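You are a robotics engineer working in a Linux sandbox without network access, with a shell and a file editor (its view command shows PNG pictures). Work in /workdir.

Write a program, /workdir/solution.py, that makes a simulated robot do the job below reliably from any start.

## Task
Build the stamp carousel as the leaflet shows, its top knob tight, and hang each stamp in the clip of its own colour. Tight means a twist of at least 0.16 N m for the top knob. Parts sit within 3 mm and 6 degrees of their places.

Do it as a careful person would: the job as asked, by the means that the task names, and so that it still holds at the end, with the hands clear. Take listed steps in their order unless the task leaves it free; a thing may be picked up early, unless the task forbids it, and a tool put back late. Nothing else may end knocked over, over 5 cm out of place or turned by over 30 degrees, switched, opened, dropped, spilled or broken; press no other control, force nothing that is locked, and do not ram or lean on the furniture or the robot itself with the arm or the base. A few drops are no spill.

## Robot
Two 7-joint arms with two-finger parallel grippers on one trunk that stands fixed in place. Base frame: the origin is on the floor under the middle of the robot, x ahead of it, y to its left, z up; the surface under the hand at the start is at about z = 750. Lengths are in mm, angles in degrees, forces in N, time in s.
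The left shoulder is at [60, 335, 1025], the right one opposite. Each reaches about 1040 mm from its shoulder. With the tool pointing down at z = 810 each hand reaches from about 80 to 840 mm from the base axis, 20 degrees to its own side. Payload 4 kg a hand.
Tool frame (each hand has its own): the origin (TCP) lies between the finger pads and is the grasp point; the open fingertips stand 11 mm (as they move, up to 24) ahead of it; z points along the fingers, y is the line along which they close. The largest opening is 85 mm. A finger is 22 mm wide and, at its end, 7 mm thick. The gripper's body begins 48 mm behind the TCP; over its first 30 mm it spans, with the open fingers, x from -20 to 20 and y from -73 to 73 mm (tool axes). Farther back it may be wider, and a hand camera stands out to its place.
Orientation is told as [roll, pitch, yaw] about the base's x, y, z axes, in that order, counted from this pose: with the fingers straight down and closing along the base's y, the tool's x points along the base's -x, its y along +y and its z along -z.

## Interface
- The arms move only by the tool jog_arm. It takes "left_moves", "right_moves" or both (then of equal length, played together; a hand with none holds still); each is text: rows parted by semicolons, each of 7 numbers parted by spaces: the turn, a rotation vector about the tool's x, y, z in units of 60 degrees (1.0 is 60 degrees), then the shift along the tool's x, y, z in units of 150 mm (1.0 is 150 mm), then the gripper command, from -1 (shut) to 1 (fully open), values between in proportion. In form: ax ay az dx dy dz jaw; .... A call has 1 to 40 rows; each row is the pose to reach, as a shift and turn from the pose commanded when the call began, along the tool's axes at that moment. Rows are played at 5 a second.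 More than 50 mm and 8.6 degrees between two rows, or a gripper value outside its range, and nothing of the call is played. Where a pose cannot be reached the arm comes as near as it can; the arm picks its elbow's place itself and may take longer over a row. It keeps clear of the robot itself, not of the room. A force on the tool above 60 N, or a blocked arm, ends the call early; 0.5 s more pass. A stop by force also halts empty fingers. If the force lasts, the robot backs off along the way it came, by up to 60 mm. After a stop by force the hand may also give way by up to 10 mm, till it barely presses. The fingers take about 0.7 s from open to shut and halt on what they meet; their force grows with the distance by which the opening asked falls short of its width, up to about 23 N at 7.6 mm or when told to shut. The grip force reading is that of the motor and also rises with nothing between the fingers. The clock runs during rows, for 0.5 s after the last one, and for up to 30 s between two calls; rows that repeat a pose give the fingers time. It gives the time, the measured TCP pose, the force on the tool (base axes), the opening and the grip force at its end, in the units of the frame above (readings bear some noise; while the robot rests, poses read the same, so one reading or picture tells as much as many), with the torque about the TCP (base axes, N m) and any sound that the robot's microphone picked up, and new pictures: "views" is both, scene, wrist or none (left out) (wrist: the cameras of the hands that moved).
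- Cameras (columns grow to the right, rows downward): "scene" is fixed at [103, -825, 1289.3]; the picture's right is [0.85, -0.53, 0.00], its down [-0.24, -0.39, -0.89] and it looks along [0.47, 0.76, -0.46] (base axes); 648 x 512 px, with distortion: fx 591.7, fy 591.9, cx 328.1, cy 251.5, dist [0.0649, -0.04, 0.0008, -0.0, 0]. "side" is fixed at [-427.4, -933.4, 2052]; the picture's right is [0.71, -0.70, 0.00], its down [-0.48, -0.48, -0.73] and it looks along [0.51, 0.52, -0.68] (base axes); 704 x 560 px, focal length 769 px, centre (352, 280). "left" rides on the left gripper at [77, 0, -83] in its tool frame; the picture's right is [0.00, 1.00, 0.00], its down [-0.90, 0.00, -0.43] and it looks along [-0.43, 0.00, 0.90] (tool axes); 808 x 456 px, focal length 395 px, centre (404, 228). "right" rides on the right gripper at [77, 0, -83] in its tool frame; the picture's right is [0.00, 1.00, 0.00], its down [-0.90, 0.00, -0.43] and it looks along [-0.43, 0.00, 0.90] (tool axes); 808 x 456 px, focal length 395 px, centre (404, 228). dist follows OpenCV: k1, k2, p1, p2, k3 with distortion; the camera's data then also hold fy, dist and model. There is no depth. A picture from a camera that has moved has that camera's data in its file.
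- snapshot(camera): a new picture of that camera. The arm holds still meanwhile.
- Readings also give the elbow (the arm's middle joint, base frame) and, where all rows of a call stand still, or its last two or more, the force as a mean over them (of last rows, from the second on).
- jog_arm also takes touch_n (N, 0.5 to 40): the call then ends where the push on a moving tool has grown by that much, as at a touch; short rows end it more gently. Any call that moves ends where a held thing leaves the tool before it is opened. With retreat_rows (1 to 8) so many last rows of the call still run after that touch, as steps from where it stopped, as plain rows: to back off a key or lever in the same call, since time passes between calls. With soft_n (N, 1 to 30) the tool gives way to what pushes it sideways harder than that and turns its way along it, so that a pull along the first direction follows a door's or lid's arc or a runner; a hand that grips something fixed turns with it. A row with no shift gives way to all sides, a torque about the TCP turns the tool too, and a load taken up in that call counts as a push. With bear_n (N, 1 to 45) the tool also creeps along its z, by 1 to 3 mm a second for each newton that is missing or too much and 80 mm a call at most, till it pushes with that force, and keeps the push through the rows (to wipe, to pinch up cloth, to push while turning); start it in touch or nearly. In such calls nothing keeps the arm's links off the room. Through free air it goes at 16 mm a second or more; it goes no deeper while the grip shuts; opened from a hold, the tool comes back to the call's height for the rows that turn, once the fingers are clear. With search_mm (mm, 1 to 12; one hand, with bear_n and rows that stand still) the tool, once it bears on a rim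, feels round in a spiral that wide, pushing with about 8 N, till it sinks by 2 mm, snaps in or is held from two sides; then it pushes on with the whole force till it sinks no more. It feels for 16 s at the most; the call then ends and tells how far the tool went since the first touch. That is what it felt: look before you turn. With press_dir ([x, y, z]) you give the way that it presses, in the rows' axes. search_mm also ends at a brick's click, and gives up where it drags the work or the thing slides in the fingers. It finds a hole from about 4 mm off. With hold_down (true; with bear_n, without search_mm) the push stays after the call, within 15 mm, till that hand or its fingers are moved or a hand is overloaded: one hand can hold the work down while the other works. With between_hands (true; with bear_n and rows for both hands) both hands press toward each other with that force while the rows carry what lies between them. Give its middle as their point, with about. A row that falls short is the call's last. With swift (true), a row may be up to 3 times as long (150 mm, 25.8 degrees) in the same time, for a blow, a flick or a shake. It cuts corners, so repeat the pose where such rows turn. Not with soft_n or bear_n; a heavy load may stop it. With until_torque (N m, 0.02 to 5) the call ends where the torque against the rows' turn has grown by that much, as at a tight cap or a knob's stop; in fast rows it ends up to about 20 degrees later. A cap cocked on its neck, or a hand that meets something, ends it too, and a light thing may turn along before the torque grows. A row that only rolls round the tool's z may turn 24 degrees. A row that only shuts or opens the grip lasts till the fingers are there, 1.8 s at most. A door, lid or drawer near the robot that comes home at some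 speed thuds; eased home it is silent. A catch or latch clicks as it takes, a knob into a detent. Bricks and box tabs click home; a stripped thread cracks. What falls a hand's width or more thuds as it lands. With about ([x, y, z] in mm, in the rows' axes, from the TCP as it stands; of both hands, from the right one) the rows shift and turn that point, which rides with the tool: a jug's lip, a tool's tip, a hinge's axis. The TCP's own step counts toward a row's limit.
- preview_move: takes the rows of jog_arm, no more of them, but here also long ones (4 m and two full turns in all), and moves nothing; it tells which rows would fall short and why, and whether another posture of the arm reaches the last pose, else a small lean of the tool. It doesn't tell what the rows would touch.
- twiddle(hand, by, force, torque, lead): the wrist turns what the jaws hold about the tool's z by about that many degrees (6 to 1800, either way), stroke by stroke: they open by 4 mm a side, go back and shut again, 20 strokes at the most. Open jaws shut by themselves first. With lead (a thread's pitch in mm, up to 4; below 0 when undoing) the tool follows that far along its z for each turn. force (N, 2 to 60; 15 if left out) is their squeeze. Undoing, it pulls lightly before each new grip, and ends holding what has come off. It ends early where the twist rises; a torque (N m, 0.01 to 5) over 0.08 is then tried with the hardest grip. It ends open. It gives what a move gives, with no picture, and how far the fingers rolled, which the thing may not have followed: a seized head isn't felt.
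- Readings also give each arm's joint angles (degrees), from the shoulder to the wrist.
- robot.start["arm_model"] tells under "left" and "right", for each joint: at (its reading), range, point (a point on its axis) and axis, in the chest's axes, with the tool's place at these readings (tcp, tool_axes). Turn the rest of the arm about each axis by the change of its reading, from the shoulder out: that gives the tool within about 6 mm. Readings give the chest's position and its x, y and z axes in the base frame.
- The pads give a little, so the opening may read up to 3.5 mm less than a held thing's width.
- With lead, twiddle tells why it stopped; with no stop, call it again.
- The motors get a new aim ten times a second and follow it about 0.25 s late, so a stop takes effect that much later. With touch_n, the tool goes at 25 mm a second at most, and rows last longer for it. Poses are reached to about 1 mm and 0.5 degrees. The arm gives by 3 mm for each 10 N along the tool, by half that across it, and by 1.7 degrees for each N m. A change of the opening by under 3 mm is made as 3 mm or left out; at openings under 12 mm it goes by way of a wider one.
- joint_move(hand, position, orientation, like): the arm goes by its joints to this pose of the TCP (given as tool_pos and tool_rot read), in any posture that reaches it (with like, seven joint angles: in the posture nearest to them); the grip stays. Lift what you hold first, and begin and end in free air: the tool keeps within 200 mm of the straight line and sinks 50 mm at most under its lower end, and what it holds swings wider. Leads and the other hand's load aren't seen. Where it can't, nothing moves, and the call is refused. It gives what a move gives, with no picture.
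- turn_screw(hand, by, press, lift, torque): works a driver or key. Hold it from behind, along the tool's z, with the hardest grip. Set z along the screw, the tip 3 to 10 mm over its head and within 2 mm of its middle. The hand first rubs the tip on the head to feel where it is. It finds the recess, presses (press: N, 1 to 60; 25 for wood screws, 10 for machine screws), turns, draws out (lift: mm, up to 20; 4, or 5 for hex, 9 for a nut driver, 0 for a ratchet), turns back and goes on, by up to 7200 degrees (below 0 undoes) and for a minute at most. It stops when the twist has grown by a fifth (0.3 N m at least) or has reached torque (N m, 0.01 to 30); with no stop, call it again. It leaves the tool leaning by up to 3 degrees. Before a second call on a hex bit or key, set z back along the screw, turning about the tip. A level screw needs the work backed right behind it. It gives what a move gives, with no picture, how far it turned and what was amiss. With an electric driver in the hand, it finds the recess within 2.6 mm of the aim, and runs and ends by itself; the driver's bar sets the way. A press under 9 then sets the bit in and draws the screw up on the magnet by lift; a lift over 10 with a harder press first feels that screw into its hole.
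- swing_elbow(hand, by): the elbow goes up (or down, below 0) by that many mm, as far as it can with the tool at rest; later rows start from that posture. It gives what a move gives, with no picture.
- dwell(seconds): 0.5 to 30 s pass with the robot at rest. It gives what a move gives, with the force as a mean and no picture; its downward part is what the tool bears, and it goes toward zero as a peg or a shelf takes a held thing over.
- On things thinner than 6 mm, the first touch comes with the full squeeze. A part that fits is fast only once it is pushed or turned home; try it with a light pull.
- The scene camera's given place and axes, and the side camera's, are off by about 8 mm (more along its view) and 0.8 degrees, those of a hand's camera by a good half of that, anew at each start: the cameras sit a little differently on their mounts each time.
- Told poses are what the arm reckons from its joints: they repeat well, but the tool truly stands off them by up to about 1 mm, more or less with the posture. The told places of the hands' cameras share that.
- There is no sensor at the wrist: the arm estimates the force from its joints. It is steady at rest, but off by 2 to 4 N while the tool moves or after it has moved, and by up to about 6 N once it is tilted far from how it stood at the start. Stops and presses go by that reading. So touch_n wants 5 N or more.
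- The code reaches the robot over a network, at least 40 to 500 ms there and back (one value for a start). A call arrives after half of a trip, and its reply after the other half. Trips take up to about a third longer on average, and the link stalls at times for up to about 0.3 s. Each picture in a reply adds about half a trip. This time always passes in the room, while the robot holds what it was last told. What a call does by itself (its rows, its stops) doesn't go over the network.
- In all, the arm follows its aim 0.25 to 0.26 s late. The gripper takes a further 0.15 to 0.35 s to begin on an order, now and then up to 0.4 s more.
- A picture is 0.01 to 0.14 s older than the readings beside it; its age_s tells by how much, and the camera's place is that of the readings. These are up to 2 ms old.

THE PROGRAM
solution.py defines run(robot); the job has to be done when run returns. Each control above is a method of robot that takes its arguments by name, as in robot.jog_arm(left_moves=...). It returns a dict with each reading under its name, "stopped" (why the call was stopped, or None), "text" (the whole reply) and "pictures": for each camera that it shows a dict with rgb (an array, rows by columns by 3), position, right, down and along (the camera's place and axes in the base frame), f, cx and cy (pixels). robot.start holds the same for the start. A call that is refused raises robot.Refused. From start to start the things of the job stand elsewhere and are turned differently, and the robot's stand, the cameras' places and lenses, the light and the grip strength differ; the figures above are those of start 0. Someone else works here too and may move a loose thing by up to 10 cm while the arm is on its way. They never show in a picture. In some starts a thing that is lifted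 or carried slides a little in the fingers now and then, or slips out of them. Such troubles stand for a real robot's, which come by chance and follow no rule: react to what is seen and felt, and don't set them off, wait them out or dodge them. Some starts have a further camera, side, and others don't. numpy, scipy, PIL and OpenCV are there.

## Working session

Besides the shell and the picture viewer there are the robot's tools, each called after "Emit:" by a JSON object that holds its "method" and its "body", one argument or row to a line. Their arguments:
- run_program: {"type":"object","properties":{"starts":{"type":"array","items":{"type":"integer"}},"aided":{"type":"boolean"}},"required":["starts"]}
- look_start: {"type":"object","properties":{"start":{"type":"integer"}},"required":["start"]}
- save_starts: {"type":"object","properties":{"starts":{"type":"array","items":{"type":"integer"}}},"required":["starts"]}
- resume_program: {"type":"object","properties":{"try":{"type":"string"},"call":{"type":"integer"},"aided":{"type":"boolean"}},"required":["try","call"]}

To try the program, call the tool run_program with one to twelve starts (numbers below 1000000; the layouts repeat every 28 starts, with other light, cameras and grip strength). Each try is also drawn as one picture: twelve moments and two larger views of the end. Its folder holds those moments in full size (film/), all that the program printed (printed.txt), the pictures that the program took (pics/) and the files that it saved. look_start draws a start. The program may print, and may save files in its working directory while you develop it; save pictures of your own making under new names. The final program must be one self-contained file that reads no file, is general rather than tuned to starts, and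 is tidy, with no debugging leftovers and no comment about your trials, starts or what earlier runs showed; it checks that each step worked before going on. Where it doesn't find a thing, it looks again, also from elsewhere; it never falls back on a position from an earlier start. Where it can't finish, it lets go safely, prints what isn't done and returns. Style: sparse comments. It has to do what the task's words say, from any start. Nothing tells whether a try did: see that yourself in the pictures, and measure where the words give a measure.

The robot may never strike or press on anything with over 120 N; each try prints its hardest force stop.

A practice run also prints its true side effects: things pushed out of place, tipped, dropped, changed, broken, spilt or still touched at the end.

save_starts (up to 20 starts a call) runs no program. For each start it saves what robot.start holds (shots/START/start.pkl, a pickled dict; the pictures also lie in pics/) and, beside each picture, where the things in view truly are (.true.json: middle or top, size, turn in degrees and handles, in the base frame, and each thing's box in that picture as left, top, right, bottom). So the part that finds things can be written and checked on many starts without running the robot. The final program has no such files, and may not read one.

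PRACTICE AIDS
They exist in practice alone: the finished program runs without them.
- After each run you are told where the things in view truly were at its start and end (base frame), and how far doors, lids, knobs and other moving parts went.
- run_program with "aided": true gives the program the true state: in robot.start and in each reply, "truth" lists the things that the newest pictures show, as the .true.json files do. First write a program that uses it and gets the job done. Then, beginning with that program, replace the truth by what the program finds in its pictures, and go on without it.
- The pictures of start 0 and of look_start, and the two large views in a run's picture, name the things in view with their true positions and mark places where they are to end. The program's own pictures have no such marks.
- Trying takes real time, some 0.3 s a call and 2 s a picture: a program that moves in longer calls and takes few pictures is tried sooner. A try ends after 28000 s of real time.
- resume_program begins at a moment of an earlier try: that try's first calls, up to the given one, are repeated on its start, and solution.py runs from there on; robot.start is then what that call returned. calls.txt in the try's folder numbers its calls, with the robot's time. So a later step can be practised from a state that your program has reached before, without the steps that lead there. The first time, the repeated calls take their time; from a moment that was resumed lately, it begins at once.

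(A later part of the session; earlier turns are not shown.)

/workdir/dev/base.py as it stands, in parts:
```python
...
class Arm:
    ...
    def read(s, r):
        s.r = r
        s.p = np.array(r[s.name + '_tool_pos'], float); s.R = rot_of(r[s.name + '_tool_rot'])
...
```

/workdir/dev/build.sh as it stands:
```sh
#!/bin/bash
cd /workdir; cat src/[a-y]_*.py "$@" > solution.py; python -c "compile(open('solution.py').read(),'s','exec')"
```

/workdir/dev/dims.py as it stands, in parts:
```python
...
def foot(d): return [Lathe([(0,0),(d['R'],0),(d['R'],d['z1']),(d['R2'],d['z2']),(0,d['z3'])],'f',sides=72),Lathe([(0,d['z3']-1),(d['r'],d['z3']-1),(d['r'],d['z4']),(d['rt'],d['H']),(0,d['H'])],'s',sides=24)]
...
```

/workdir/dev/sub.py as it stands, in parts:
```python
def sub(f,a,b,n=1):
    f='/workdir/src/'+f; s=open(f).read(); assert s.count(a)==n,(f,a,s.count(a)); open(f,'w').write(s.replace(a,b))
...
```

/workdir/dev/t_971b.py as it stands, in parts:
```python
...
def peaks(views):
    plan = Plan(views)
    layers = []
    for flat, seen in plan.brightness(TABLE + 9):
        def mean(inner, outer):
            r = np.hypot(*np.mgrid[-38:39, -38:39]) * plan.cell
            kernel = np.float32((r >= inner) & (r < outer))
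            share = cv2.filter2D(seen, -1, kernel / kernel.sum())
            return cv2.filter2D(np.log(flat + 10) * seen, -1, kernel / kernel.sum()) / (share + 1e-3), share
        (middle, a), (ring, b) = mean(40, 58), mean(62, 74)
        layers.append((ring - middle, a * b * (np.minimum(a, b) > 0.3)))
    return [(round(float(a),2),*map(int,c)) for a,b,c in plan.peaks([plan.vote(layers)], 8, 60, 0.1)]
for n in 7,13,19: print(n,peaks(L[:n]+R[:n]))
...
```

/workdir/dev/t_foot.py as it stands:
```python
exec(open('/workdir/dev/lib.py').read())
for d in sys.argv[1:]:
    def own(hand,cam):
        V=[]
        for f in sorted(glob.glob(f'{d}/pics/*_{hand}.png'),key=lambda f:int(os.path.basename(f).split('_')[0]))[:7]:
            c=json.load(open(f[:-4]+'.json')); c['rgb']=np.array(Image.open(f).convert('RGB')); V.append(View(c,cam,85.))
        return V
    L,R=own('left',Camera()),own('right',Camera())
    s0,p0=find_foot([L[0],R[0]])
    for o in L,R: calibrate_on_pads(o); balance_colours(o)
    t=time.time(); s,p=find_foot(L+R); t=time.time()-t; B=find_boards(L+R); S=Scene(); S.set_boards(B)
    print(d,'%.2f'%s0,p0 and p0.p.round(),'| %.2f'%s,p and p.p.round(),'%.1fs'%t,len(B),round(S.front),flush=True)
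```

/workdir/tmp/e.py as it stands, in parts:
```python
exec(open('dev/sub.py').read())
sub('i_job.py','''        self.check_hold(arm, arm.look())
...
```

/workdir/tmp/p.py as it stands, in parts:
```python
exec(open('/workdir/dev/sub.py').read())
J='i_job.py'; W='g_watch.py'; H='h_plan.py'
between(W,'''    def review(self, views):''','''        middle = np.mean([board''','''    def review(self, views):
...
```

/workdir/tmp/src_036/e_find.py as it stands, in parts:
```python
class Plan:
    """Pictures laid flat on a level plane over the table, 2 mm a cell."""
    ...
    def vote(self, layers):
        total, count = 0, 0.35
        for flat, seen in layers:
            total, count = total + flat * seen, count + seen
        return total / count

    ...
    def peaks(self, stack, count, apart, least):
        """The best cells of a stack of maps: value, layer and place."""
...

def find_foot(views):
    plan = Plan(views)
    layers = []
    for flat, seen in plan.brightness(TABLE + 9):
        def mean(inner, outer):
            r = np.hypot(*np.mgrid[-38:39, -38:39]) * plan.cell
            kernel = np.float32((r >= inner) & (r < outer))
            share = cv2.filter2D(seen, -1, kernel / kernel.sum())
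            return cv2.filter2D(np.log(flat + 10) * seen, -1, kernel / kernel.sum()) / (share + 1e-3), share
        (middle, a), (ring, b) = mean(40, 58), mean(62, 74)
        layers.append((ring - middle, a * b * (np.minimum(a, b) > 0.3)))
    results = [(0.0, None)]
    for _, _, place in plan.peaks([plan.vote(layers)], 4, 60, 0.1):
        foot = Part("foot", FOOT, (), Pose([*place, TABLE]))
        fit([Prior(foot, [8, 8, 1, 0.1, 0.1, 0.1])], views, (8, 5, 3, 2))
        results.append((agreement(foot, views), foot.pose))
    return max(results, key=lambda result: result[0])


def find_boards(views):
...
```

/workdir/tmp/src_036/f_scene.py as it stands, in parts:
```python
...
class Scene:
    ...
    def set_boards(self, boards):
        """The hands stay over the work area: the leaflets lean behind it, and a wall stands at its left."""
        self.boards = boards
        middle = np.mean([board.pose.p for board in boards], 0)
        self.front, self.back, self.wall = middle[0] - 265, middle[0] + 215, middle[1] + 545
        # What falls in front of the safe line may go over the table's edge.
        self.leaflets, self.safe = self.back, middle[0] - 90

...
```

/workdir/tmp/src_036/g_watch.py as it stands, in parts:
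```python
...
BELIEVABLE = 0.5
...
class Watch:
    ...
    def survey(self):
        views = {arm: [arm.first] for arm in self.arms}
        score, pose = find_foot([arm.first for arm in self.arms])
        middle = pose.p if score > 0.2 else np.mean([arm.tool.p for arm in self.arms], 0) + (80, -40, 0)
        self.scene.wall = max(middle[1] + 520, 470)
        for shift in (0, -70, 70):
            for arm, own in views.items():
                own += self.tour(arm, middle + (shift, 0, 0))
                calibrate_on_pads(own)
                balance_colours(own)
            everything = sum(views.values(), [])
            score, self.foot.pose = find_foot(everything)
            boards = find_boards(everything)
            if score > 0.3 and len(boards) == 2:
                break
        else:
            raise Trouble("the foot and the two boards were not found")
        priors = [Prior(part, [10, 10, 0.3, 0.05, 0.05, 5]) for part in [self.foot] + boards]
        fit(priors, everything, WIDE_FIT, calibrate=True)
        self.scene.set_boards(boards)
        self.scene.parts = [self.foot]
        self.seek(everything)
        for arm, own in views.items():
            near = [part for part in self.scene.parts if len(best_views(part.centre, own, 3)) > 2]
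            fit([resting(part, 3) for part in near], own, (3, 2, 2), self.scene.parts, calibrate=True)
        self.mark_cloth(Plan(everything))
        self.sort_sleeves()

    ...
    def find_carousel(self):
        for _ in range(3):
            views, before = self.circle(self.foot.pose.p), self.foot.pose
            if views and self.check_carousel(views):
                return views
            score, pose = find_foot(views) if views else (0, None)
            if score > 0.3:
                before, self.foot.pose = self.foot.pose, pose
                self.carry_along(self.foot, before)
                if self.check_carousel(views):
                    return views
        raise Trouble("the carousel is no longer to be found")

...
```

```bash
cd /workdir; export OMP_NUM_THREADS=1 OPENBLAS_NUM_THREADS=1; sed -n 1,14p src/f_scene.py
python - <<'E'
exec(open('dev/sub.py').read())
sub('e_find.py','''def find_foot(views):
    plan = Plan(views)
''','''def find_foot(views, front):
    """Looks for a dark disc, well behind the front of the work area, since the floor there is dark too."""
    plan = Plan(views, front + 70)
''')
sub('e_find.py','plan.peaks([plan.vote(layers)], 4, 60, 0.1)','plan.peaks([plan.vote(layers)], 8, 60, 0.1)')
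sub('g_watch.py','find_foot([arm.first for arm in self.arms])','find_foot([arm.first for arm in self.arms], self.scene.front)')
sub('g_watch.py','find_foot(views) if views','find_foot(views, self.scene.front) if views')
sub('g_watch.py','for shift in (0, -70, 70):','for shift, least in (0, BELIEVABLE), (-70, 0.4), (70, 0.3):')
sub('g_watch.py','''            score, self.foot.pose = find_foot(everything)
            boards = find_boards(everything)
            if score > 0.3 and len(boards) == 2:
                break
''','''            boards = find_boards(everything)
            if len(boards) == 2:
                self.scene.set_boards(boards)
                score, self.foot.pose = find_foot(everything, self.scene.front)
                if score > least:
                    break
            # Pictures from before and after a thing was moved do not agree, so each round starts afresh.
            views = {arm: [] for arm in self.arms}
''')
E
diff -r src tmp/src_036; grep -n "boards" src/*.py
```

```text
CARRY = TABLE + np.array([92, 135, 205, 260])
PITCH, TWIST = 1.0, 0.26


class Scene:
    """What stands on the table, and the room that it leaves for a hand."""

    def __init__(self):
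        self.parts, self.boards, self.cloth = [], [], np.zeros((0, 3))
        self.front = self.safe = -math.inf
        self.back = self.leaflets = self.wall = math.inf

diff -r src/e_find.py tmp/src_036/e_find.py
283,285c283,284
< def find_foot(views, front):
<     """Looks for a dark disc, well behind the front of the work area, since the floor there is dark too."""
<     plan = Plan(views, front + 70)
---
> def find_foot(views):
>     plan = Plan(views)
296c295
<     for _, _, place in plan.peaks([plan.vote(layers)], 8, 60, 0.1):
---
>     for _, _, place in plan.peaks([plan.vote(layers)], 4, 60, 0.1):
diff -r src/g_watch.py tmp/src_036/g_watch.py
105c105
<         score, pose = find_foot([arm.first for arm in self.arms], self.scene.front)
---
>         score, pose = find_foot([arm.first for arm in self.arms])
108c108
<         for shift, least in (0, BELIEVABLE), (-70, 0.4), (70, 0.3):
---
>         for shift in (0, -70, 70):
113a114
>             score, self.foot.pose = find_foot(everything)
115,121c116,117
<             if len(boards) == 2:
<                 self.scene.set_boards(boards)
<                 score, self.foot.pose = find_foot(everything, self.scene.front)
<                 if score > least:
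<                     break
<             # Pictures from before and after a thing was moved do not agree, so each round starts afresh.
<             views = {arm: [] for arm in self.arms}
---
>             if score > 0.3 and len(boards) == 2:
>                 break
289c285
<             score, pose = find_foot(views, self.scene.front) if views else (0, None)
---
>             score, pose = find_foot(views) if views else (0, None)
src/e_find.py:88:    """The part's colours, each with its weight and its points. Wood tells little, since the boards are of wood too."""
src/e_find.py:303:def find_boards(views):
src/f_scene.py:11:        self.parts, self.boards, self.cloth = [], [], np.zeros((0, 3))
src/f_scene.py:15:    def set_boards(self, boards):
src/f_scene.py:17:        self.boards = boards
src/f_scene.py:18:        middle = np.mean([board.pose.p for board in boards], 0)
src/f_scene.py:35:        return min(np.min(gaps), *(PLANK.gap(board.pose.local(points)).min() for board in self.boards), 30)
src/f_scene.py:42:        for thing in things + self.boards:
src/f_scene.py:61:        """How far the part floats over the table, the boards or the foot; below 0 where it is sunk into them."""
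src/f_scene.py:63:        ground = [BOARD * (abs(board.pose.local(points)[:, :2]) < (133, 103)).all(1) for board in self.boards]
src/f_scene.py:74:        """How far the place lies within the span of the two boards."""
src/f_scene.py:75:        corners = np.vstack([board.pose(CORNERS * (135, 105, 0)) for board in self.boards])[:, :2]
src/f_scene.py:79:        """Height of the level ground within that radius, or None at an edge or off the boards' span."""
src/f_scene.py:82:        gap = min((abs(board.pose.local(np.r_[place[:2], 0])[:2]) - (135, 105)).max() for board in self.boards)
src/g_watch.py:114:            boards = find_boards(everything)
src/g_watch.py:115:            if len(boards) == 2:
src/g_watch.py:116:                self.scene.set_boards(boards)
src/g_watch.py:123:            raise Trouble("the foot and the two boards were not found")
src/g_watch.py:124:        priors = [Prior(part, [10, 10, 0.3, 0.05, 0.05, 5]) for part in [self.foot] + boards]
src/g_watch.py:126:        self.scene.set_boards(boards)
src/g_watch.py:177:    def check_boards(self, views):
src/g_watch.py:179:        for found in find_boards(views):
src/g_watch.py:181:            board = min(self.scene.boards, key=lambda board: across(board.pose.p - found.pose.p))
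src/g_watch.py:187:        self.check_boards(views)
src/g_watch.py:195:        middle = np.mean([board.pose.p for board in self.scene.boards], 0) + self.dice.uniform(-45, 45, 3)
src/h_plan.py:264:        # The boards slide at a light touch, and the part may hang lower than it seems.
src/h_plan.py:265:        boards = [board.at(board.pose + BOARD * UP) for board in self.scene.boards]
src/h_plan.py:266:        boards = [board for board in boards if self.scene.part_room(part, [board]) > 0]
src/h_plan.py:271:                   and self.scene.part_room(part.at(pose), others + boards + self.scene.boards) > -1 for pose in [start] + way):
```

```bash
cd /workdir; export OMP_NUM_THREADS=1 OPENBLAS_NUM_THREADS=1
python - <<'E'
exec(open('dev/sub.py').read())
sub('e_find.py','''def find_foot(views, front):
    """Looks for a dark disc, well behind the front of the work area, since the floor there is dark too."""
    plan = Plan(views, front + 70)
''','''def find_foot(views, front=30):
    """Looks for a dark disc, well behind the front of the work area, since the floor there is dark too."""
    plan = Plan(views, front + 70)
''')
sub('g_watch.py','find_foot([arm.first for arm in self.arms], self.scene.front)','find_foot([arm.first for arm in self.arms])')
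E
sed -i 's/t=time.time(); s,p=find_foot(L+R); t=time.time()-t; B=find_boards(L+R); S=Scene(); S.set_boards(B)/B=find_boards(L+R); S=Scene(); S.set_boards(B); t=time.time(); s,p=find_foot(L+R,S.front); t=time.time()-t/' dev/t_foot.py
(python dev/t_foot.py $(awk 'NR%2' tmp/l) > tmp/o1 & python dev/t_foot.py $(awk 'NR%2==0' tmp/l) > tmp/o2; wait); sort tmp/o1 tmp/o2; sed -n 103,135p src/g_watch.py; cat dev/dry.py | head -60
```

```text
runs/034_start236 0.63 [560. -39. 757.] | 0.65 [565. -39. 752.] 1.6s 2 280
runs/034_start70 0.47 [ 600. -101.  749.] | 0.64 [ 599. -104.  752.] 1.6s 2 246
runs/034_start74 0.53 [497. -45. 750.] | 0.74 [496. -41. 750.] 1.9s 2 169
runs/034_start78 0.57 [480.   1. 754.] | 0.66 [484.   2. 751.] 1.7s 2 189
runs/035_start266 0.65 [598. -96. 756.] | 0.63 [ 598. -103.  751.] 2.1s 2 245
runs/035_start295 0.48 [567. -93. 752.] | 0.54 [565. -88. 750.] 2.1s 2 188
runs/035_start324 0.67 [514.  10. 746.] | 0.64 [516.  13. 750.] 1.9s 2 242
runs/035_start354 0.60 [491. -36. 748.] | 0.67 [496. -39. 751.] 1.8s 2 169
runs/035_start386 0.56 [475.   0. 757.] | 0.68 [482.  -0. 750.] 2.1s 2 189
runs/035_start417 0.40 [614. -66. 749.] | 0.63 [621. -68. 748.] 1.7s 2 268
runs/035_start449 0.70 [508.  25. 749.] | 0.57 [507.  22. 750.] 1.8s 2 237
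runs/035_start478 0.47 [414.  -6. 746.] | 0.70 [418.  -6. 750.] 2.0s 2 142
runs/036_start445 0.49 [619. -62. 746.] | 0.67 [621. -69. 750.] 2.0s 2 268
runs/036_start512 0.53 [585.  48. 752.] | 0.62 [585.  43. 751.] 1.7s 2 274
runs/036_start558 0.56 [543.  32. 754.] | 0.72 [546.  31. 750.] 2.2s 2 227
runs/036_start598 0.61 [633. -79. 754.] | 0.76 [638. -82. 751.] 2.1s 2 269
runs/036_start616 0.43 [586. -51. 753.] | 0.68 [590. -54. 751.] 2.4s 2 240
runs/036_start671 0.44 [532.  25. 749.] | 0.75 [530.  20. 751.] 1.7s 2 262
runs/036_start706 0.66 [453.   7. 745.] | 0.65 [451.   9. 751.] 1.8s 2 198
runs/036_start739 0.41 [623. -36. 747.] | 0.72 [624. -40. 750.] 2.6s 2 256
runs/037_start759 0.42 [463.  22. 752.] | 0.67 [462.  20. 750.] 2.2s 2 181
runs/037_start788 0.58 [517. -81. 750.] | 0.60 [518. -78. 751.] 1.7s 2 202
runs/037_start817 0.76 [508. -78. 745.] | 0.69 [503. -79. 750.] 1.9s 2 121
runs/037_start847 0.58 [570.  29. 749.] | 0.57 [566.  30. 750.] 1.7s 2 278
runs/037_start877 0.52 [575. -90. 750.] | 0.62 [575. -87. 750.] 2.0s 2 260
runs/037_start909 0.49 [436.  26. 749.] | 0.75 [430.  20. 750.] 1.9s 2 140
runs/037_start941 0.59 [ 498. -142.  753.] | 0.65 [ 497. -140.  753.] 1.9s 2 187
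runs/037_start971 0.42 [489.  46. 751.] | 0.49 [485.  -9. 749.] 2.1s 2 147
    def survey(self):
        views = {arm: [arm.first] for arm in self.arms}
        score, pose = find_foot([arm.first for arm in self.arms])
        middle = pose.p if score > 0.2 else np.mean([arm.tool.p for arm in self.arms], 0) + (80, -40, 0)
        self.scene.wall = max(middle[1] + 520, 470)
        for shift, least in (0, BELIEVABLE), (-70, 0.4), (70, 0.3):
            for arm, own in views.items():
                own += self.tour(arm, middle + (shift, 0, 0))
                calibrate_on_pads(own)
                balance_colours(own)
            everything = sum(views.values(), [])
            boards = find_boards(everything)
            if len(boards) == 2:
                self.scene.set_boards(boards)
                score, self.foot.pose = find_foot(everything, self.scene.front)
                if score > least:
                    break
            # Pictures from before and after a thing was moved do not agree, so each round starts afresh.
            views = {arm: [] for arm in self.arms}
        else:
            raise Trouble("the foot and the two boards were not found")
        priors = [Prior(part, [10, 10, 0.3, 0.05, 0.05, 5]) for part in [self.foot] + boards]
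        fit(priors, everything, WIDE_FIT, calibrate=True)
        self.scene.set_boards(boards)
        self.scene.parts = [self.foot]
        self.seek(everything)
        for arm, own in views.items():
            near = [part for part in self.scene.parts if len(best_views(part.centre, own, 3)) > 2]
            fit([resting(part, 3) for part in near], own, (3, 2, 2), self.scene.parts, calibrate=True)
        self.mark_cloth(Plan(everything))
        self.sort_sleeves()

    def sort_sleeves(self):
import sys
exec(open('/workdir/dev/lib.py').read())
class Fake:
    class Refused(Exception): pass
    def __init__(s, lay):
        s.start=pickle.load(open(f'shots/{lay}/start.pkl','rb')); s.arms={}; s.n=0; s.low=99
    def bind(s, job):
        s.job=job
        for a in job.arms: s.arms[a.name]=dict(arm=a,q=a.joints.copy(),pose=a.tool,w=85.)
    def reply(s,**k):
        r=dict(stopped=None,text='',time=s.n,**k); s.n+=1
        for n,a in s.arms.items():
            r[n+'_joint angles']=a['q']; r[n+'_grip_width']=a['w']; r[n+'_ft_force']=np.zeros(3)
            r[n+'_tool_pos']=a['pose'].p-a['arm'].offsets[0]; r[n+'_tool_rot']=Rotation.from_matrix(a['pose'].R@DOWN).as_euler('xyz',degrees=True)
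        return r
    def jog_arm(s,left_moves=None,right_moves=None,**k):
        a=s.arms['left' if left_moves else 'right']; P=a['pose']
        for row in (left_moves or right_moves).split(';'):
            x=np.array(row.split(),float); g=P@Pose(x[3:6]*150,turn(x[:3]*60)); q=a['arm'].chain.follow(a['q'],g)
            if q is None or a['arm'].chain.margin(q)<0: print('   FALLS SHORT',g.p,a['q']); break
            a['q'],a['pose']=q,g; a['w']=42.5*(x[6]+1) if x[6]>-0.99 else s.gw
        return s.reply()
    def joint_move(s,hand,position,orientation,like):
        a=s.arms[hand]; a['q']=np.array(like); a['pose']=Pose(position+a['arm'].offsets[0],Rotation.from_euler('xyz',orientation,degrees=True).as_matrix()@DOWN); return s.reply()
    def twiddle(s,hand,**k):
        s.arms[hand]['w']=44; r=s.reply(**{'fingers rolled':10}); r['stopped']='torque asked'; return r
def dry(lay,edit=None):
    rb=Fake(lay); job=Job(rb); rb.bind(job); P,B=load_found(lay); T0=time.time()
    job.scene.set_boards(B); job.foot.pose=[p for p in P if p.name=='foot'][0].pose; job.scene.parts=[job.foot]
    for p in P:
        if p.name!='foot': job.parts[p.name].pose=p.pose; job.scene.parts.append(job.parts[p.name])
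    if edit: edit(job)
    _pick=job.pick; out=[]
    def pick(part,route,grip):
        rb.gw=grip.width; out.append('%s%s/%s%s t%.0f c%.0f'%('' if grip.firm else 'DRAG ',part.name[:4]+part.name.split()[-1][0],route.arm.name[0],'' if lean(part.pose.R)<5 else ' L%.0f'%lean(part.pose.R),grip.tilt(),route.cost)); return _pick(part,route,grip)
    job.pick=pick
    def hold(arm,view): arm.held.pose=arm.tool@arm.grip.pose; return True
    job.check_hold=hold; job.check_carousel=lambda v:True; job.doubted=lambda v,p:[]; job.find_carousel=lambda:[]
    def seated(part,views): part.mounted=True; return True
    job.seen_seated=seated
    def hunt():
        for p in job.missing(): print('   hunt',p.name); job.scene.parts.append(p)
    job.hunt=hunt
    f0=job.foot.pose.p
    try: job.prepare(); job.build()
    except Trouble as t: print('  TROUBLE',t)
    job.finish(); print(lay,'%.0fs'%(time.time()-T0),'calls',rb.n,f0[:2].round(),job.foot.pose.p[:2].round(),job.undone(),'|',', '.join(out),flush=True)
Arm.look=lambda s:None
def fit(*a,**k): pass
def agreement(*a,**k): return 1
if __name__=='__main__':
    for l in sys.argv[1:]: dry(int(l))
def mk(lay):
    rb=Fake(lay); job=Job(rb); rb.bind(job); P,B=load_found(lay)
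    job.scene.set_boards(B); job.foot.pose=[p for p in P if p.name=='foot'][0].pose; job.scene.parts=[job.foot]
    for p in P:
        if p.name!='foot': job.parts[p.name].pose=p.pose; job.scene.parts.append(job.parts[p.name])
    job.site=job.foot.pose.p
    return job
```

```bash
cd /workdir; export OMP_NUM_THREADS=1 OPENBLAS_NUM_THREADS=1; dev/build.sh; mkdir -p tmp/src_038; cp src/* tmp/src_038/; python -c "import solution; print('ok')"; wc -l solution.py; awk 'length>130' solution.py | wc -l; grep -n "open(\|pickle\|imwrite" solution.py; python dev/dry.py 19 3 2>&1 | tail -3 | cut -c1-250
```

```text
ok
2382 solution.py
0
19 14s calls 260 [490.  48.] [490.  48.] [] | red s/l L88 t45 c0, firss/l t0 c0, largw/l t0 c0, red s/l t0 c0, blues/l t0 c0, yells/l t0 c1, grees/l L87 t-125 c1, grees/l L90 t45 c0, grees/l t0 c0, secos/r t0 c0, smalw/r t0 c0, knobk/r t0 c0, orans/r
3 16s calls 279 [461.  21.] [461.  21.] [] | blues/l L87 t-90 c0, secos/l L91 t-45 c0, firss/r t0 c0, largw/l L6 t0 c0, grees/l t0 c0, red s/l t0 c3, yells/l t0 c0, blues/l L90 t58 c0, blues/l t0 c0, secos/l t0 c0, smalw/r t0 c0, knobk/r t0 c7, orans
```

Emit:
{"method": "run_program", "body": {
  "starts": [971,992,1028,1057]
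}}

```text
start 971: the program ran to its end; ended at 1117 s after 433 calls; force stops 0; side effects: none; picture: runs/038_start971/film.png
truly, at the start (base frame, mm): carousel foot middle [491.0, 48.0, 834.0], turned -115.0 degrees; spindle sleeve middle [505.0, 230.0, 784.0], turned -67.0 degrees; large clip wheel middle [515.0, 379.0, 766.0], turned 1.0 degrees; red handled stamp middle [359.0, 155.0, 762.0], turned -154.0 degrees; yellow handled stamp middle [365.0, 370.0, 788.0], turned -132.0 degrees; green handled stamp middle [231.0, 386.0, 762.0], turned -128.0 degrees; blue handled stamp middle [391.0, 276.0, 788.0], turned 161.0 degrees; spindle sleeve middle [484.0, -243.0, 784.0], turned -30.0 degrees; small clip wheel middle [490.0, -329.0, 766.0], turned 99.0 degrees; pink handled stamp middle [326.0, -171.0, 783.0], turned -12.0 degrees; orange handled stamp middle [336.0, -366.0, 783.0], turned -111.0 degrees; teal handled stamp middle [374.0, -142.0, 775.0], turned 120.0 degrees; purple handled stamp middle [399.0, -264.0, 783.0], turned -39.0 degrees; top knob middle [538.0, -239.0, 772.0], turned 114.0 degrees; small stamp board middle [424.0, -271.0, 754.0], turned -88.0 degrees; large stamp board middle [403.0, 299.0, 754.0], turned -98.0 degrees
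truly, at the end (base frame, mm): carousel foot middle [491.0, 48.0, 834.0], turned -115.0 degrees; spindle sleeve middle [491.0, 48.0, 794.0], turned 169.0 degrees; large clip wheel middle [490.0, 48.0, 828.0], turned 113.0 degrees; red handled stamp middle [466.0, 107.0, 814.0], turned -160.0 degrees; yellow handled stamp middle [431.0, 23.0, 814.0], turned -66.0 degrees; green handled stamp middle [515.0, -11.0, 814.0], turned 23.0 degrees; blue handled stamp middle [550.0, 73.0, 814.0], turned 110.0 degrees; spindle sleeve middle [490.0, 48.0, 863.0], turned 100.0 degrees; small clip wheel middle [490.0, 49.0, 897.0], turned 157.0 degrees; pink handled stamp middle [453.0, 64.0, 887.0], turned 157.0 degrees; orange handled stamp middle [475.0, 11.0, 887.0], turned -114.0 degrees; teal handled stamp middle [528.0, 33.0, 887.0], turned 68.0 degrees; purple handled stamp middle [506.0, 85.0, 887.0], turned -22.0 degrees; top knob middle [491.0, 48.0, 921.0], turned 87.0 degrees; large stamp board middle [403.0, 299.0, 754.0], turned -98.0 degrees; small stamp board middle [424.0, -271.0, 754.0], turned -88.0 degrees
the green stamp slipped out of the fingers
the green stamp slipped out of the fingers
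The carousel is built and all stamps hang.

start 992: the program ran to its end; ended at 918 s after 369 calls; force stops 0; side effects: none; picture: runs/038_start992/film.png
truly, at the start (base frame, mm): carousel foot middle [566.0, -39.0, 834.0], turned 6.0 degrees; spindle sleeve middle [603.0, 143.0, 776.0], turned -28.0 degrees; large clip wheel middle [689.0, 383.0, 766.0], turned -117.0 degrees; red handled stamp middle [409.0, 174.0, 763.0], turned 136.0 degrees; yellow handled stamp middle [521.0, 390.0, 785.0], turned -54.0 degrees; green handled stamp middle [559.0, 198.0, 788.0], turned -71.0 degrees; blue handled stamp middle [511.0, 140.0, 784.0], turned -120.0 degrees; spindle sleeve middle [695.0, -217.0, 776.0], turned 111.0 degrees; small clip wheel middle [654.0, -308.0, 766.0], turned -82.0 degrees; pink handled stamp middle [506.0, -228.0, 783.0], turned -77.0 degrees; orange handled stamp middle [564.0, -280.0, 783.0], turned 13.0 degrees; teal handled stamp middle [452.0, -347.0, 783.0], turned 13.0 degrees; purple handled stamp middle [709.0, -159.0, 775.0], turned 159.0 degrees; top knob middle [470.0, -299.0, 772.0], turned 31.0 degrees; small stamp board middle [522.0, -261.0, 754.0], turned -92.0 degrees; large stamp board middle [571.0, 275.0, 754.0], turned -84.0 degrees
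truly, at the end (base frame, mm): carousel foot middle [520.0, 0.0, 834.0], turned 6.0 degrees; spindle sleeve middle [520.0, 1.0, 794.0], turned -126.0 degrees; large clip wheel middle [520.0, 0.0, 828.0], turned -136.0 degrees; red handled stamp middle [474.0, -44.0, 814.0], turned -47.0 degrees; yellow handled stamp middle [564.0, -46.0, 814.0], turned 44.0 degrees; green handled stamp middle [567.0, 44.0, 814.0], turned 134.0 degrees; blue handled stamp middle [476.0, 47.0, 814.0], turned -137.0 degrees; spindle sleeve middle [520.0, 0.0, 863.0], turned 159.0 degrees; small clip wheel middle [520.0, 0.0, 897.0], turned -90.0 degrees; pink handled stamp middle [520.0, -41.0, 887.0], turned 0.0 degrees; orange handled stamp middle [560.0, 0.0, 887.0], turned -1.0 degrees; teal handled stamp middle [520.0, 40.0, 887.0], turned 89.0 degrees; purple handled stamp middle [479.0, 0.0, 887.0], turned -91.0 degrees; top knob middle [520.0, 0.0, 921.0], turned 109.0 degrees; small stamp board middle [522.0, -261.0, 754.0], turned -92.0 degrees; large stamp board middle [571.0, 275.0, 754.0], turned -84.0 degrees
The carousel is built and all stamps hang.

start 1028: the program ran to its end; ended at 1377 s after 624 calls; force stops 0; side effects: none; picture: runs/038_start1028/film.png
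truly, at the start (base frame, mm): carousel foot middle [526.0, -8.0, 834.0], turned 154.0 degrees; spindle sleeve middle [433.0, 133.0, 758.0], turned -13.0 degrees; large clip wheel middle [571.0, 317.0, 766.0], turned -107.0 degrees; red handled stamp middle [484.0, 121.0, 764.0], turned 122.0 degrees; yellow handled stamp middle [284.0, 159.0, 762.0], turned 125.0 degrees; green handled stamp middle [376.0, 282.0, 788.0], turned -54.0 degrees; blue handled stamp middle [482.0, 213.0, 788.0], turned -98.0 degrees; spindle sleeve middle [337.0, -387.0, 776.0], turned -170.0 degrees; small clip wheel middle [585.0, -260.0, 766.0], turned -13.0 degrees; pink handled stamp middle [443.0, -156.0, 783.0], turned -134.0 degrees; orange handled stamp middle [310.0, -285.0, 762.0], turned -7.0 degrees; teal handled stamp middle [330.0, -184.0, 762.0], turned -96.0 degrees; purple handled stamp middle [362.0, -378.0, 762.0], turned -19.0 degrees; top knob middle [438.0, -312.0, 772.0], turned -94.0 degrees; large stamp board middle [455.0, 271.0, 754.0], turned -103.0 degrees; small stamp board middle [501.0, -262.0, 754.0], turned -101.0 degrees
truly, at the end (base frame, mm): carousel foot middle [526.0, -8.0, 834.0], turned 154.0 degrees; spindle sleeve middle [526.0, -8.0, 794.0], turned -75.0 degrees; large clip wheel middle [526.0, -8.0, 828.0], turned -178.0 degrees; red handled stamp middle [462.0, -10.0, 814.0], turned -91.0 degrees; yellow handled stamp middle [528.0, -72.0, 814.0], turned 2.0 degrees; green handled stamp middle [590.0, -7.0, 814.0], turned 91.0 degrees; blue handled stamp middle [524.0, 56.0, 814.0], turned -179.0 degrees; spindle sleeve middle [526.0, -9.0, 863.0], turned 173.0 degrees; small clip wheel middle [526.0, -9.0, 897.0], turned -132.0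 degrees; pink handled stamp middle [498.0, -39.0, 887.0], turned 138.0 degrees; orange handled stamp middle [555.0, -36.0, 887.0], turned 139.0 degrees; teal handled stamp middle [552.0, 21.0, 887.0], turned -43.0 degrees; purple handled stamp middle [496.0, 18.0, 887.0], turned -132.0 degrees; top knob middle [526.0, -8.0, 921.0], turned -70.0 degrees; large stamp board middle [455.0, 271.0, 754.0], turned -103.0 degrees; small stamp board middle [501.0, -262.0, 754.0], turned -101.0 degrees
the first sleeve slipped out of the fingers
the blue stamp slipped out of the fingers
the orange stamp slipped out of the fingers
The carousel is built and all stamps hang.

start 1057: the program ran to its end; ended at 1063 s after 404 calls; force stops 0; side effects: none; picture: runs/038_start1057/film.png
truly, at the start (base frame, mm): carousel foot middle [430.0, -124.0, 834.0], turned -47.0 degrees; spindle sleeve middle [553.0, 43.0, 776.0], turned -7.0 degrees; large clip wheel middle [450.0, 284.0, 765.0], turned -26.0 degrees; red handled stamp middle [270.0, 206.0, 788.0], turned 112.0 degrees; yellow handled stamp middle [474.0, 9.0, 762.0], turned -160.0 degrees; green handled stamp middle [264.0, 113.0, 788.0], turned 135.0 degrees; blue handled stamp middle [295.0, 294.0, 784.0], turned 121.0 degrees; spindle sleeve middle [376.0, -491.0, 758.0], turned -178.0 degrees; small clip wheel middle [525.0, -396.0, 766.0], turned 30.0 degrees; pink handled stamp middle [331.0, -261.0, 783.0], turned -61.0 degrees; orange handled stamp middle [526.0, -247.0, 783.0], turned -175.0 degrees; teal handled stamp middle [429.0, -297.0, 783.0], turned 97.0 degrees; purple handled stamp middle [395.0, -349.0, 783.0], turned 124.0 degrees; top knob middle [261.0, -242.0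, 764.0], turned 38.0 degrees; large stamp board middle [392.0, 166.0, 754.0], turned -91.0 degrees; small stamp board middle [417.0, -349.0, 754.0], turned -88.0 degrees
truly, at the end (base frame, mm): carousel foot middle [430.0, -124.0, 834.0], turned -47.0 degrees; spindle sleeve middle [430.0, -124.0, 794.0], turned -30.0 degrees; large clip wheel middle [430.0, -124.0, 828.0], turned -160.0 degrees; red handled stamp middle [370.0, -145.0, 814.0], turned -72.0 degrees; yellow handled stamp middle [451.0, -184.0, 814.0], turned 20.0 degrees; green handled stamp middle [490.0, -102.0, 814.0], turned 107.0 degrees; blue handled stamp middle [409.0, -63.0, 814.0], turned -160.0 degrees; spindle sleeve middle [430.0, -124.0, 863.0], turned 24.0 degrees; small clip wheel middle [430.0, -124.0, 897.0], turned -115.0 degrees; pink handled stamp middle [413.0, -161.0, 887.0], turned -112.0 degrees; orange handled stamp middle [467.0, -141.0, 887.0], turned 154.0 degrees; teal handled stamp middle [447.0, -88.0, 887.0], turned 156.0 degrees; purple handled stamp middle [394.0, -107.0, 887.0], turned 63.0 degrees; top knob middle [430.0, -124.0, 921.0], turned -14.0 degrees; small stamp board middle [417.0, -349.0, 754.0], turned -88.0 degrees; large stamp board middle [392.0, 166.0, 754.0], turned -91.0 degrees
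The carousel is built and all stamps hang.
```

```bash
cd /workdir; cat dev/end.py; ls runs | tail -6; diff -r src tmp/src_038 && echo same; md5sum solution.py; cp solution.py tmp/solution_038.py
```

```text
# rows: start | foot xy | sleeve xyz | large xyz yaw | red yellow green blue (xyz yaw) | sleeve xyz | small xyz yaw | pink orange teal purple | knob xyz
import sys, numpy as np
w=lambda a,p:(a+p/2)%p-p/2
for l in sys.stdin:
    if not l.strip(): continue
    s,*g=[np.array(x.split(),float) for x in l.split('|')]
    f,s1,L,ls,s2,S,ss,k=g
    off=[np.linalg.norm(a[:3]-[*f,z]) for a,z in ((s1,794),(L,828.5),(s2,863),(S,897.5),(k,920.5))]
    d=[];t=[]
    for W,st,r,z,per in (L,ls,64,814,180),(S,ss,40,887,90):
        for i,p in enumerate(st.reshape(4,4)):
            a=W[3]+90*i; d.append(np.linalg.norm(p[:3]-[*(W[:2]+r*np.array([np.cos(np.radians(a)),np.sin(np.radians(a))])),z])); t.append(abs(w(p[3]-a-90,per)))
    print(int(s[0]),'stack off %.1f mm, stamps off %.1f mm, turn %.0f deg, wheels apart %.0f deg'%(max(off),max(d),max(t),w(S[3]-L[3],360)))
037_start941
037_start971
038_start1028
038_start1057
038_start971
038_start992
same
f1620b513c2a204b0438105bf463600f  solution.py
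```

View /workdir/runs/038_start1028/film.png

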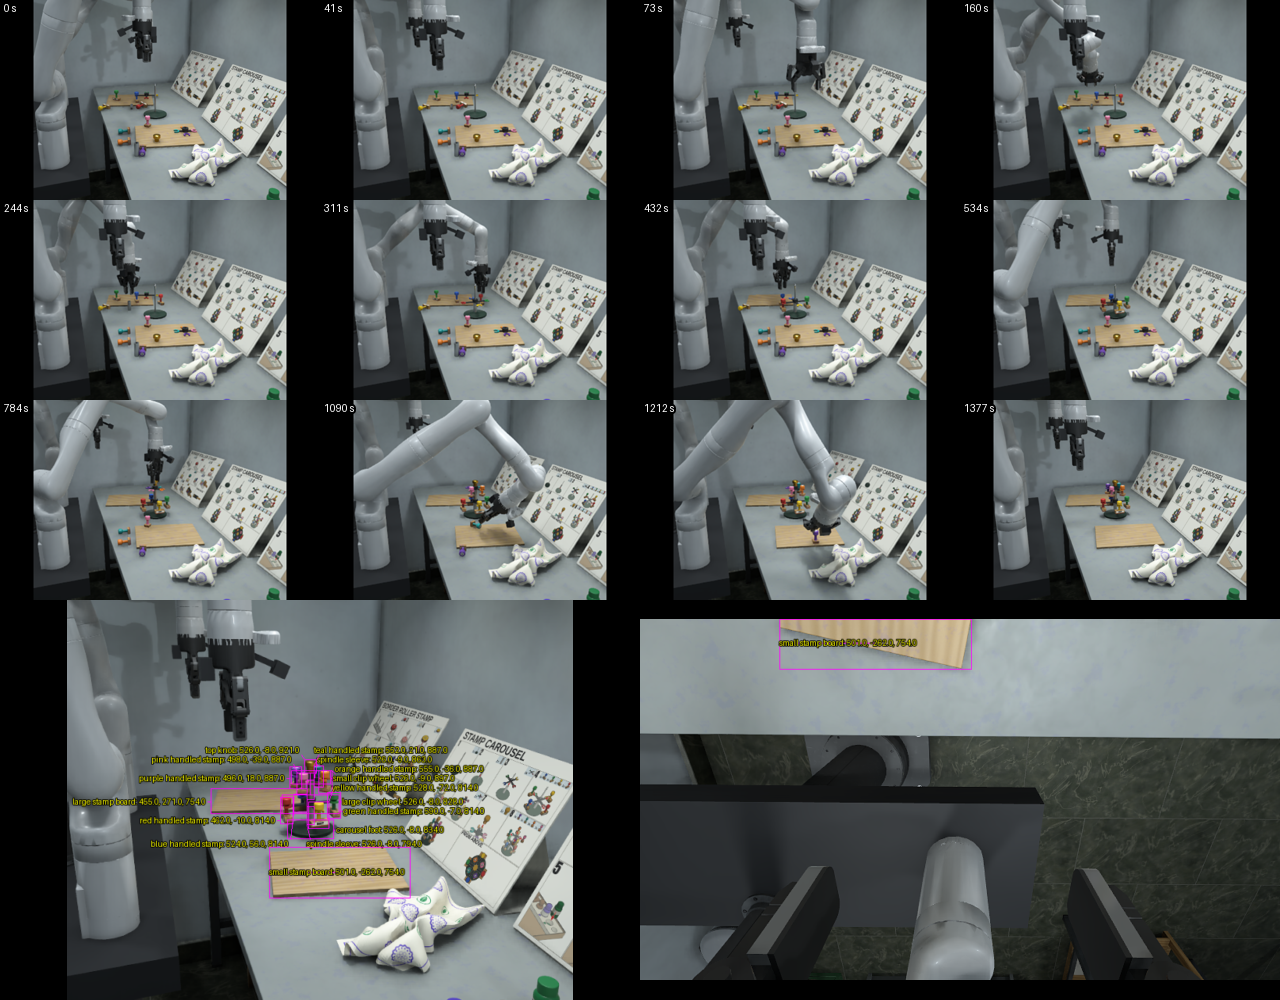

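```bash
cd /workdir; python dev/end.py <<'E'
971|491 48|491 48 794|490 48 828 113|466 107 814 -160 431 23 814 -66 515 -11 814 23 550 73 814 110|490 48 863|490 49 897 157|453 64 887 157 475 11 887 -114 528 33 887 68 506 85 887 -22|491 48 921
992|520 0|520 1 794|520 0 828 -136|474 -44 814 -47 564 -46 814 44 567 44 814 134 476 47 814 -137|520 0 863|520 0 897 -90|520 -41 887 0 560 0 887 -1 520 40 887 89 479 0 887 -91|520 0 921
1028|526 -8|526 -8 794|526 -8 828 -178|462 -10 814 -91 528 -72 814 2 590 -7 814 91 524 56 814 -179|526 -9 863|526 -9 897 -132|498 -39 887 138 555 -36 887 139 552 21 887 -43 496 18 887 -132|526 -8 921
1057|430 -124|430 -124 794|430 -124 828 -160|370 -145 814 -72 451 -184 814 20 490 -102 814 107 409 -63 814 -160|430 -124 863|430 -124 897 -115|413 -161 887 -112 467 -141 887 154 447 -88 887 156 394 -107 887 63|430 -124 921
E
```

```text
971 stack off 1.5 mm, stamps off 1.3 mm, turn 3 deg, wheels apart 44 deg
992 stack off 1.0 mm, stamps off 1.1 mm, turn 1 deg, wheels apart 46 deg
1028 stack off 1.1 mm, stamps off 1.3 mm, turn 3 deg, wheels apart 46 deg
1057 stack off 0.5 mm, stamps off 1.2 mm, turn 3 deg, wheels apart 45 deg
```

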